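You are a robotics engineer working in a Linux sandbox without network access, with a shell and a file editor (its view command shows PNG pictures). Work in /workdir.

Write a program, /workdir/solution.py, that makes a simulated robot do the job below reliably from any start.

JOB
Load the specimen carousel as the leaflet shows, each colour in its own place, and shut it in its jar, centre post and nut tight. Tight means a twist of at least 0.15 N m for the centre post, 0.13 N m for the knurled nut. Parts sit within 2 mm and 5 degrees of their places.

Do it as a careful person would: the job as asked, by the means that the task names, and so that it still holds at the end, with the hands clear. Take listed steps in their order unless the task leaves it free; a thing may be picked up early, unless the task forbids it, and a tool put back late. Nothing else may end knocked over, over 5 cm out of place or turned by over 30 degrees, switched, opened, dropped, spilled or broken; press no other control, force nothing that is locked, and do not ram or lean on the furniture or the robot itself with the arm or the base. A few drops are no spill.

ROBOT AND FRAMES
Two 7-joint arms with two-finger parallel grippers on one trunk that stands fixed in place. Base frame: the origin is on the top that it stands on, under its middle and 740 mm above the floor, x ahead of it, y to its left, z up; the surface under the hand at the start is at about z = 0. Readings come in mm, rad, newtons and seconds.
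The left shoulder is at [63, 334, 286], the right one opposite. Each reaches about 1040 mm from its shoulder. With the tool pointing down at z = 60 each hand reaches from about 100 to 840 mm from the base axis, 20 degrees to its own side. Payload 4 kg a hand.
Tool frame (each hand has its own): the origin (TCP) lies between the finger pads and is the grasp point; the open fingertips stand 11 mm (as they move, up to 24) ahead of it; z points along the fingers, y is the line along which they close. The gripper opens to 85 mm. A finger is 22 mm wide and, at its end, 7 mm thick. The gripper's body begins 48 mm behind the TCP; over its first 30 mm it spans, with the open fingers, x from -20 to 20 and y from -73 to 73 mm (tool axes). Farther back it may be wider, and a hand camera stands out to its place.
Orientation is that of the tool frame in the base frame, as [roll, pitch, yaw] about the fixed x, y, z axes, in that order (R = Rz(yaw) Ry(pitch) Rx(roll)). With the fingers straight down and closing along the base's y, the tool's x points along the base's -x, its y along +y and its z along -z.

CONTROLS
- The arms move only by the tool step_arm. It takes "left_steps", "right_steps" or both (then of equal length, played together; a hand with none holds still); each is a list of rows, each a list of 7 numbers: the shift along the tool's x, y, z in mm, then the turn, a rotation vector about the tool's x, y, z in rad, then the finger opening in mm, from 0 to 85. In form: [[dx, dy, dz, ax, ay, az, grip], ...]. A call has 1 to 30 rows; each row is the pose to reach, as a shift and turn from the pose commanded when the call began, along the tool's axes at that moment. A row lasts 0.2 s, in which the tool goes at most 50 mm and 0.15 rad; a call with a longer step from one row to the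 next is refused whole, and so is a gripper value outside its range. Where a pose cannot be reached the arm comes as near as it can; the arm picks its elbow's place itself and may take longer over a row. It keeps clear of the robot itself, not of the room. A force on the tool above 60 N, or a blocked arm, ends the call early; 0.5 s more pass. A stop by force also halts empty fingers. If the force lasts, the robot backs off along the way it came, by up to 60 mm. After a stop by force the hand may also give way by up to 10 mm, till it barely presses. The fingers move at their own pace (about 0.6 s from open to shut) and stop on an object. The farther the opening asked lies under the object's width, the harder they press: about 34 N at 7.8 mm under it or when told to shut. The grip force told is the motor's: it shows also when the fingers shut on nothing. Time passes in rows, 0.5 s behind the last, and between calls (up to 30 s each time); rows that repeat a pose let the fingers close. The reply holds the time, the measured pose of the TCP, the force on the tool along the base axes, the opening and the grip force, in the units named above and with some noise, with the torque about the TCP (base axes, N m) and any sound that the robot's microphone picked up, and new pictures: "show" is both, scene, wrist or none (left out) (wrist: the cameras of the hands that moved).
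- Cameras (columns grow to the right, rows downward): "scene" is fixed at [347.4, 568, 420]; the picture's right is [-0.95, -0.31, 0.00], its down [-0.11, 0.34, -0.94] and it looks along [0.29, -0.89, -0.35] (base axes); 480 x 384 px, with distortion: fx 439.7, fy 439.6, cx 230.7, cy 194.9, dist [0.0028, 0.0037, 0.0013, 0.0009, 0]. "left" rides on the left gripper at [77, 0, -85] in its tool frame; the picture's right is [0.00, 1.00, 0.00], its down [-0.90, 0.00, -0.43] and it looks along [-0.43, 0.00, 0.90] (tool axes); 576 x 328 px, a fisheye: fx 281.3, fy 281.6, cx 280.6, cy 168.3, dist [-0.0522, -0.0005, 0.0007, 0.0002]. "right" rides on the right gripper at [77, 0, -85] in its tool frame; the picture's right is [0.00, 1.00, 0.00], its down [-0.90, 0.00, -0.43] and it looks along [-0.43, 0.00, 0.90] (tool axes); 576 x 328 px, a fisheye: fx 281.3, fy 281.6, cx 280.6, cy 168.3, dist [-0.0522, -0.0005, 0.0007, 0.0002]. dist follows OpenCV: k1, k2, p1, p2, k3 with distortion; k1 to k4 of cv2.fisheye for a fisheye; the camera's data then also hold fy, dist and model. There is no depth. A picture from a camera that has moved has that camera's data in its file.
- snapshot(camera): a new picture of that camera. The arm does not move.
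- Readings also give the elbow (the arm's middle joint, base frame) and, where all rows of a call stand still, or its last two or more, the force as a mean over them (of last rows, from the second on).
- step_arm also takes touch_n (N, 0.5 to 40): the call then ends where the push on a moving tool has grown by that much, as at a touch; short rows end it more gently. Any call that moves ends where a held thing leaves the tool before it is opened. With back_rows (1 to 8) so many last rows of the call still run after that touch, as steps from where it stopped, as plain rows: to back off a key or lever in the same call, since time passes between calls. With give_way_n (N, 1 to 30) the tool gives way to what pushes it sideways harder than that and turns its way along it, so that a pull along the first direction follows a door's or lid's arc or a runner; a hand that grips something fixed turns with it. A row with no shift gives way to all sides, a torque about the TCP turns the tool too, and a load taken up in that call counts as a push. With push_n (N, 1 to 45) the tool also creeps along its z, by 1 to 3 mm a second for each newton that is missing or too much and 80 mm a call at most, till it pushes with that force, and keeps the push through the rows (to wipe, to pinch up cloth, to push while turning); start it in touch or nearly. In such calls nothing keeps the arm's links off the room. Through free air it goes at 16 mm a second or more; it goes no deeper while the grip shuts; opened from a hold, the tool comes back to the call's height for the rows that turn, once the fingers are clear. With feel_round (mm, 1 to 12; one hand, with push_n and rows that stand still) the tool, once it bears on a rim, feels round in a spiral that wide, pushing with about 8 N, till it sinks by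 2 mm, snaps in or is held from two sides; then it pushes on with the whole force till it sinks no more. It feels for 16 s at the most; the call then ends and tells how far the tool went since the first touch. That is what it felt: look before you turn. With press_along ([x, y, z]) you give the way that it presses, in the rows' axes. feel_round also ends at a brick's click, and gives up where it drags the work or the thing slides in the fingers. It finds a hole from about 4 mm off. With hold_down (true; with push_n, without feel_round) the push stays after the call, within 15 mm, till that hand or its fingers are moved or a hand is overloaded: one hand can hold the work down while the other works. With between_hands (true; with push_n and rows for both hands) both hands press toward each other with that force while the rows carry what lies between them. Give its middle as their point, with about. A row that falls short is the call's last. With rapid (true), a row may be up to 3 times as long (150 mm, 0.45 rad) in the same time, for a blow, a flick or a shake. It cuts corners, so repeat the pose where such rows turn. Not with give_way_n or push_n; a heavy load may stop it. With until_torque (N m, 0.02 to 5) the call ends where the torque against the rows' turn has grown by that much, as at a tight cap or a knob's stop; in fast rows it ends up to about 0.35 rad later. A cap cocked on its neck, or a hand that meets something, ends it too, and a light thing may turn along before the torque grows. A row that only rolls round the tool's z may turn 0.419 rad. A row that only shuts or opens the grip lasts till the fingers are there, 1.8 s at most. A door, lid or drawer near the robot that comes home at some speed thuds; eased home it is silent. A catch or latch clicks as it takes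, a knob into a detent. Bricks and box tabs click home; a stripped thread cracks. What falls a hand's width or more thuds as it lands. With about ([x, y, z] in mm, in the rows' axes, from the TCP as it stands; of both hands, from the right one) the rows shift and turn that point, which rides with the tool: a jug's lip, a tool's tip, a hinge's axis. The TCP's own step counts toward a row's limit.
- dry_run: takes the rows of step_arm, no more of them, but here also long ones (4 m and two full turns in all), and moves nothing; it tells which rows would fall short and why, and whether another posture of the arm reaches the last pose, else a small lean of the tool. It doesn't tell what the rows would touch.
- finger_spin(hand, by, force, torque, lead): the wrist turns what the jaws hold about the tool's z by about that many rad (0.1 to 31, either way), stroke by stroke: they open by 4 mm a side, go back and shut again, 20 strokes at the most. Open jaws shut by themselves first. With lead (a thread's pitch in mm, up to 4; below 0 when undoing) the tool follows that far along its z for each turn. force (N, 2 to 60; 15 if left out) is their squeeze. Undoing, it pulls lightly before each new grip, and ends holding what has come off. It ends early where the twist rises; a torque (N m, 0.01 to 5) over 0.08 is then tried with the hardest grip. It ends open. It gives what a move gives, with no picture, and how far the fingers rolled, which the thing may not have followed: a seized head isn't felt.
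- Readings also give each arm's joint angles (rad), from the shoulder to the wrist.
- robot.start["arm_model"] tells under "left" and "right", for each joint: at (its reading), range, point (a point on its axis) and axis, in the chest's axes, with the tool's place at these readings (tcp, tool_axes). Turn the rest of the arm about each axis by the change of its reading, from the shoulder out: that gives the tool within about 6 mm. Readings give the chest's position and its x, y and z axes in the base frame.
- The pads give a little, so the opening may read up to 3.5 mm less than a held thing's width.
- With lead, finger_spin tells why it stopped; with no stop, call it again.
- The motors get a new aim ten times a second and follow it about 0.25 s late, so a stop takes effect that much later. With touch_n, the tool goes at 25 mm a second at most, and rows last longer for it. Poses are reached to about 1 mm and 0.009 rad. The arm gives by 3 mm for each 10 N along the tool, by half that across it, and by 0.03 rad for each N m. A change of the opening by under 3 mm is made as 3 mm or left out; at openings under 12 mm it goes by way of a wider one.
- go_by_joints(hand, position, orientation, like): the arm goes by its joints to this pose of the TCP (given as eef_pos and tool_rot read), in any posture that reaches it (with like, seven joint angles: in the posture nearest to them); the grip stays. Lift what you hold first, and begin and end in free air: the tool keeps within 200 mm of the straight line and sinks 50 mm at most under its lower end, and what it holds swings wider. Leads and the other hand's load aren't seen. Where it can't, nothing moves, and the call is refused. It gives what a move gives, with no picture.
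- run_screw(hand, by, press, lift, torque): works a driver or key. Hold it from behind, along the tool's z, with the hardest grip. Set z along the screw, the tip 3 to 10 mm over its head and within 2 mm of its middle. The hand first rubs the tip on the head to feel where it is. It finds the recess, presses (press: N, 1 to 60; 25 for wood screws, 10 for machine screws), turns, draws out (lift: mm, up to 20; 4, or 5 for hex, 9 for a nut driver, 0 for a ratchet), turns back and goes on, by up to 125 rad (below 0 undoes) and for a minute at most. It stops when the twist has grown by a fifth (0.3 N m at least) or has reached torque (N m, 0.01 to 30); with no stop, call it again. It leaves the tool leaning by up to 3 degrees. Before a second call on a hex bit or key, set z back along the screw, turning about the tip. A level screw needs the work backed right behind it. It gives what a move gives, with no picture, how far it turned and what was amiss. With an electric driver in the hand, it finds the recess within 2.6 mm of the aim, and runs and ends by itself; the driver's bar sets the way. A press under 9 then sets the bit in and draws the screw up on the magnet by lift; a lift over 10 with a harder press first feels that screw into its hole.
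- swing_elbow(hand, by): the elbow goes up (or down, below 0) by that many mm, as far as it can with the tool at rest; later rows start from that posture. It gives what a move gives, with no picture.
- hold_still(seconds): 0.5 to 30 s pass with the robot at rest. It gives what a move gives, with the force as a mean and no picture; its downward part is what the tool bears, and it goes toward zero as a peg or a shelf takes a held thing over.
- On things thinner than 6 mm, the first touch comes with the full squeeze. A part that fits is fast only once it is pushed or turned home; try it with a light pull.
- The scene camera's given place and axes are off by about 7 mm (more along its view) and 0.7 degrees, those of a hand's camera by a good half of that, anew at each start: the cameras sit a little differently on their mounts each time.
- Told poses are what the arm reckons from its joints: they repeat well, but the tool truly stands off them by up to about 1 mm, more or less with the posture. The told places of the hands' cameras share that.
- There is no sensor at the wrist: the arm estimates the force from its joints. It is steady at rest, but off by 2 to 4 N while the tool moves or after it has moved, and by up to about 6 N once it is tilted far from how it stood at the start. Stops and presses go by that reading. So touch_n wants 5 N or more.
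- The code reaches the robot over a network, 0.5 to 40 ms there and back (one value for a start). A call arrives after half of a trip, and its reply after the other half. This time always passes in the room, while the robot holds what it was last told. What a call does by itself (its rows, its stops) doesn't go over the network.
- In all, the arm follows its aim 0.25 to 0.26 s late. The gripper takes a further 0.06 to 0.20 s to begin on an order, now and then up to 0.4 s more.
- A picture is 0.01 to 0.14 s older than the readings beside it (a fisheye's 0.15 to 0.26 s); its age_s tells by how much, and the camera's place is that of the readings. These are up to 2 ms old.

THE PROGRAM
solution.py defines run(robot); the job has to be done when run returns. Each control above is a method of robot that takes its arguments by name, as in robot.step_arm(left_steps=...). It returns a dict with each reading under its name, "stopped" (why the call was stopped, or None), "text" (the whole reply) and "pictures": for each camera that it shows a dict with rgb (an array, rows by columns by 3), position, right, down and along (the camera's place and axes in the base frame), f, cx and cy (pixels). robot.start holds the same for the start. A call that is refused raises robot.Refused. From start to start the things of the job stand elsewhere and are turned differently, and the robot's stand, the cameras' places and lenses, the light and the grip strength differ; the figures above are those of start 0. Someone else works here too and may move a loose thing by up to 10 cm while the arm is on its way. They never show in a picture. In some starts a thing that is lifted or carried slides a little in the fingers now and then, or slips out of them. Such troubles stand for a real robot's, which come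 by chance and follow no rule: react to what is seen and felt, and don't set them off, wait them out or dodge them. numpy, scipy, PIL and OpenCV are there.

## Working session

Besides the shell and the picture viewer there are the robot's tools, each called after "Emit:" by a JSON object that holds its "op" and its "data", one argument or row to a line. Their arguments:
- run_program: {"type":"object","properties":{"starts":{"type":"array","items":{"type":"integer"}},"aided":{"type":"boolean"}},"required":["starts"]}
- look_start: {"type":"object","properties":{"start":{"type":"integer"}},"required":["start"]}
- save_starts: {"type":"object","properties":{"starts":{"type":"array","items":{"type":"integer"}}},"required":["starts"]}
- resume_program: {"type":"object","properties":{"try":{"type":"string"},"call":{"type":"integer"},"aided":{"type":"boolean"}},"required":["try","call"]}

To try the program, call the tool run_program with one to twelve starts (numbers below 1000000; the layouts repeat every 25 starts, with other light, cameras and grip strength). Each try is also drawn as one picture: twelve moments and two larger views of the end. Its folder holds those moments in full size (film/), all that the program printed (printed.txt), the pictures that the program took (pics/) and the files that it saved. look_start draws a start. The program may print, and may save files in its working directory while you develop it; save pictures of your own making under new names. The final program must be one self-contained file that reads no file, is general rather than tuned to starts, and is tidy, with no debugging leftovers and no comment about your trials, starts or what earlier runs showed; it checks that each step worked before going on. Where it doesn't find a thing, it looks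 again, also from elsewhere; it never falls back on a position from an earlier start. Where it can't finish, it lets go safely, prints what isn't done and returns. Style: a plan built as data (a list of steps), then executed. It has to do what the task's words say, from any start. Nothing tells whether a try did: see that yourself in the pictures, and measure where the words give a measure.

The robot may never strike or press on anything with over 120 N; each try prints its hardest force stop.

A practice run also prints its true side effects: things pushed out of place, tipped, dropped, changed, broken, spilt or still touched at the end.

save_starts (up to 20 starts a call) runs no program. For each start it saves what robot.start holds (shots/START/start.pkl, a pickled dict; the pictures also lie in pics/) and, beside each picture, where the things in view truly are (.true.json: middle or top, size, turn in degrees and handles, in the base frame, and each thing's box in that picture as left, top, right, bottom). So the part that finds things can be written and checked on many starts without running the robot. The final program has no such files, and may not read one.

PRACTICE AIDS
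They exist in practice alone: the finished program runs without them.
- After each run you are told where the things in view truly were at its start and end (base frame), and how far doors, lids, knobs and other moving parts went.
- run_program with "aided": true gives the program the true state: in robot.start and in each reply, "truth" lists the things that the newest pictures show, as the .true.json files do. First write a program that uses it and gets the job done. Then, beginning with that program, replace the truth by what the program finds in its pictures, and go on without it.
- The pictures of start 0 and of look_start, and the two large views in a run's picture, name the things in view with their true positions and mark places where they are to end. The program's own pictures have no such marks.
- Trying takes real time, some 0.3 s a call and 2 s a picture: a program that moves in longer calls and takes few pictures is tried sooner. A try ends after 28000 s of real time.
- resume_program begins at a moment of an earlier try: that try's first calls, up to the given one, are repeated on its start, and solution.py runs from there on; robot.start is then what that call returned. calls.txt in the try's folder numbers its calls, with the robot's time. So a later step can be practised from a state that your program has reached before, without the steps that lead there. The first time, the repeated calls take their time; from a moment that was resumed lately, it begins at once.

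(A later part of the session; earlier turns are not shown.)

View /workdir/v/m1.png

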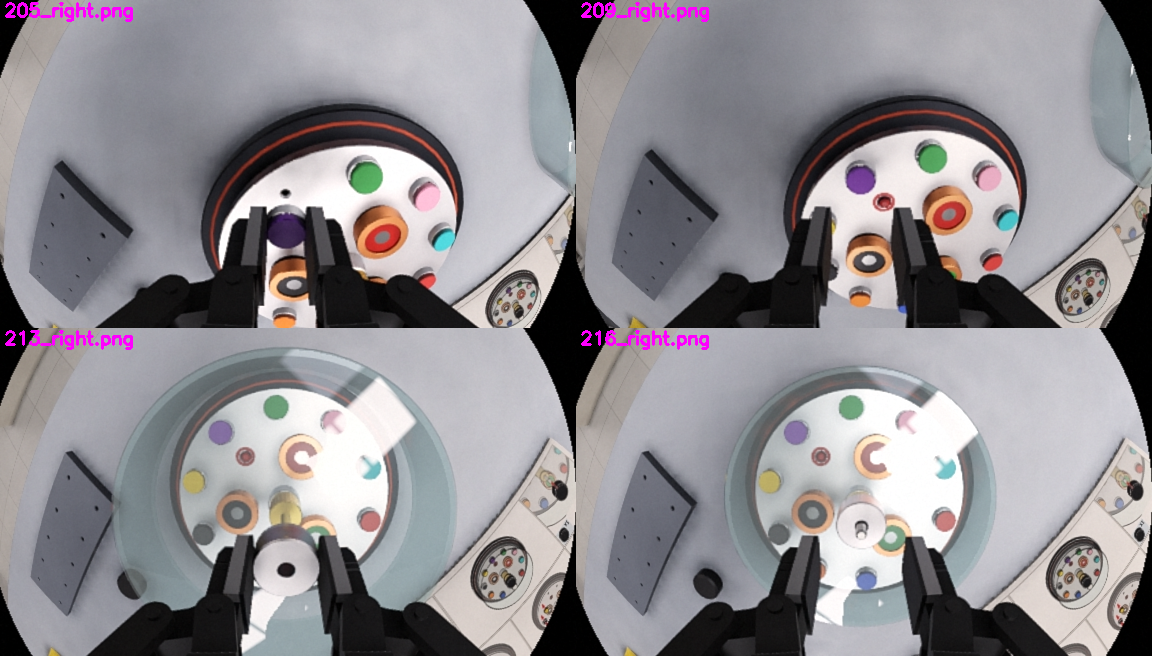

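```bash
cd /workdir; cmp solution.py runs/023_start569/solution.py && echo "solution.py is the program that ran"; python3 lint.py | head -3; grep -nE "open\(|pickle|json|imwrite|truth|DEV|# dev|log\(" solution.py | head; grep -n "^import\|^from" solution.py; grep -nE "#.*(start [0-9]|trial|batch|earlier run|tuned)" solution.py
```

```text
solution.py is the program that ran
once only: []
undefined: set()
long lines: []
429:        shows = in_the_open(view, moved(pose, points), occluders)
434:def in_the_open(view, points, occluders):
452:            shows = in_the_open(view, moved(pose, points), occluders)
7:import re
8:from dataclasses import dataclass, field, replace
9:from functools import cached_property, lru_cache
10:from itertools import chain, product, repeat
12:import cv2
13:import numpy as np
14:from scipy.ndimage import gaussian_filter1d, maximum_filter
15:from scipy.optimize import least_squares
16:from scipy.spatial import ConvexHull
17:from scipy.spatial.transform import Rotation
```

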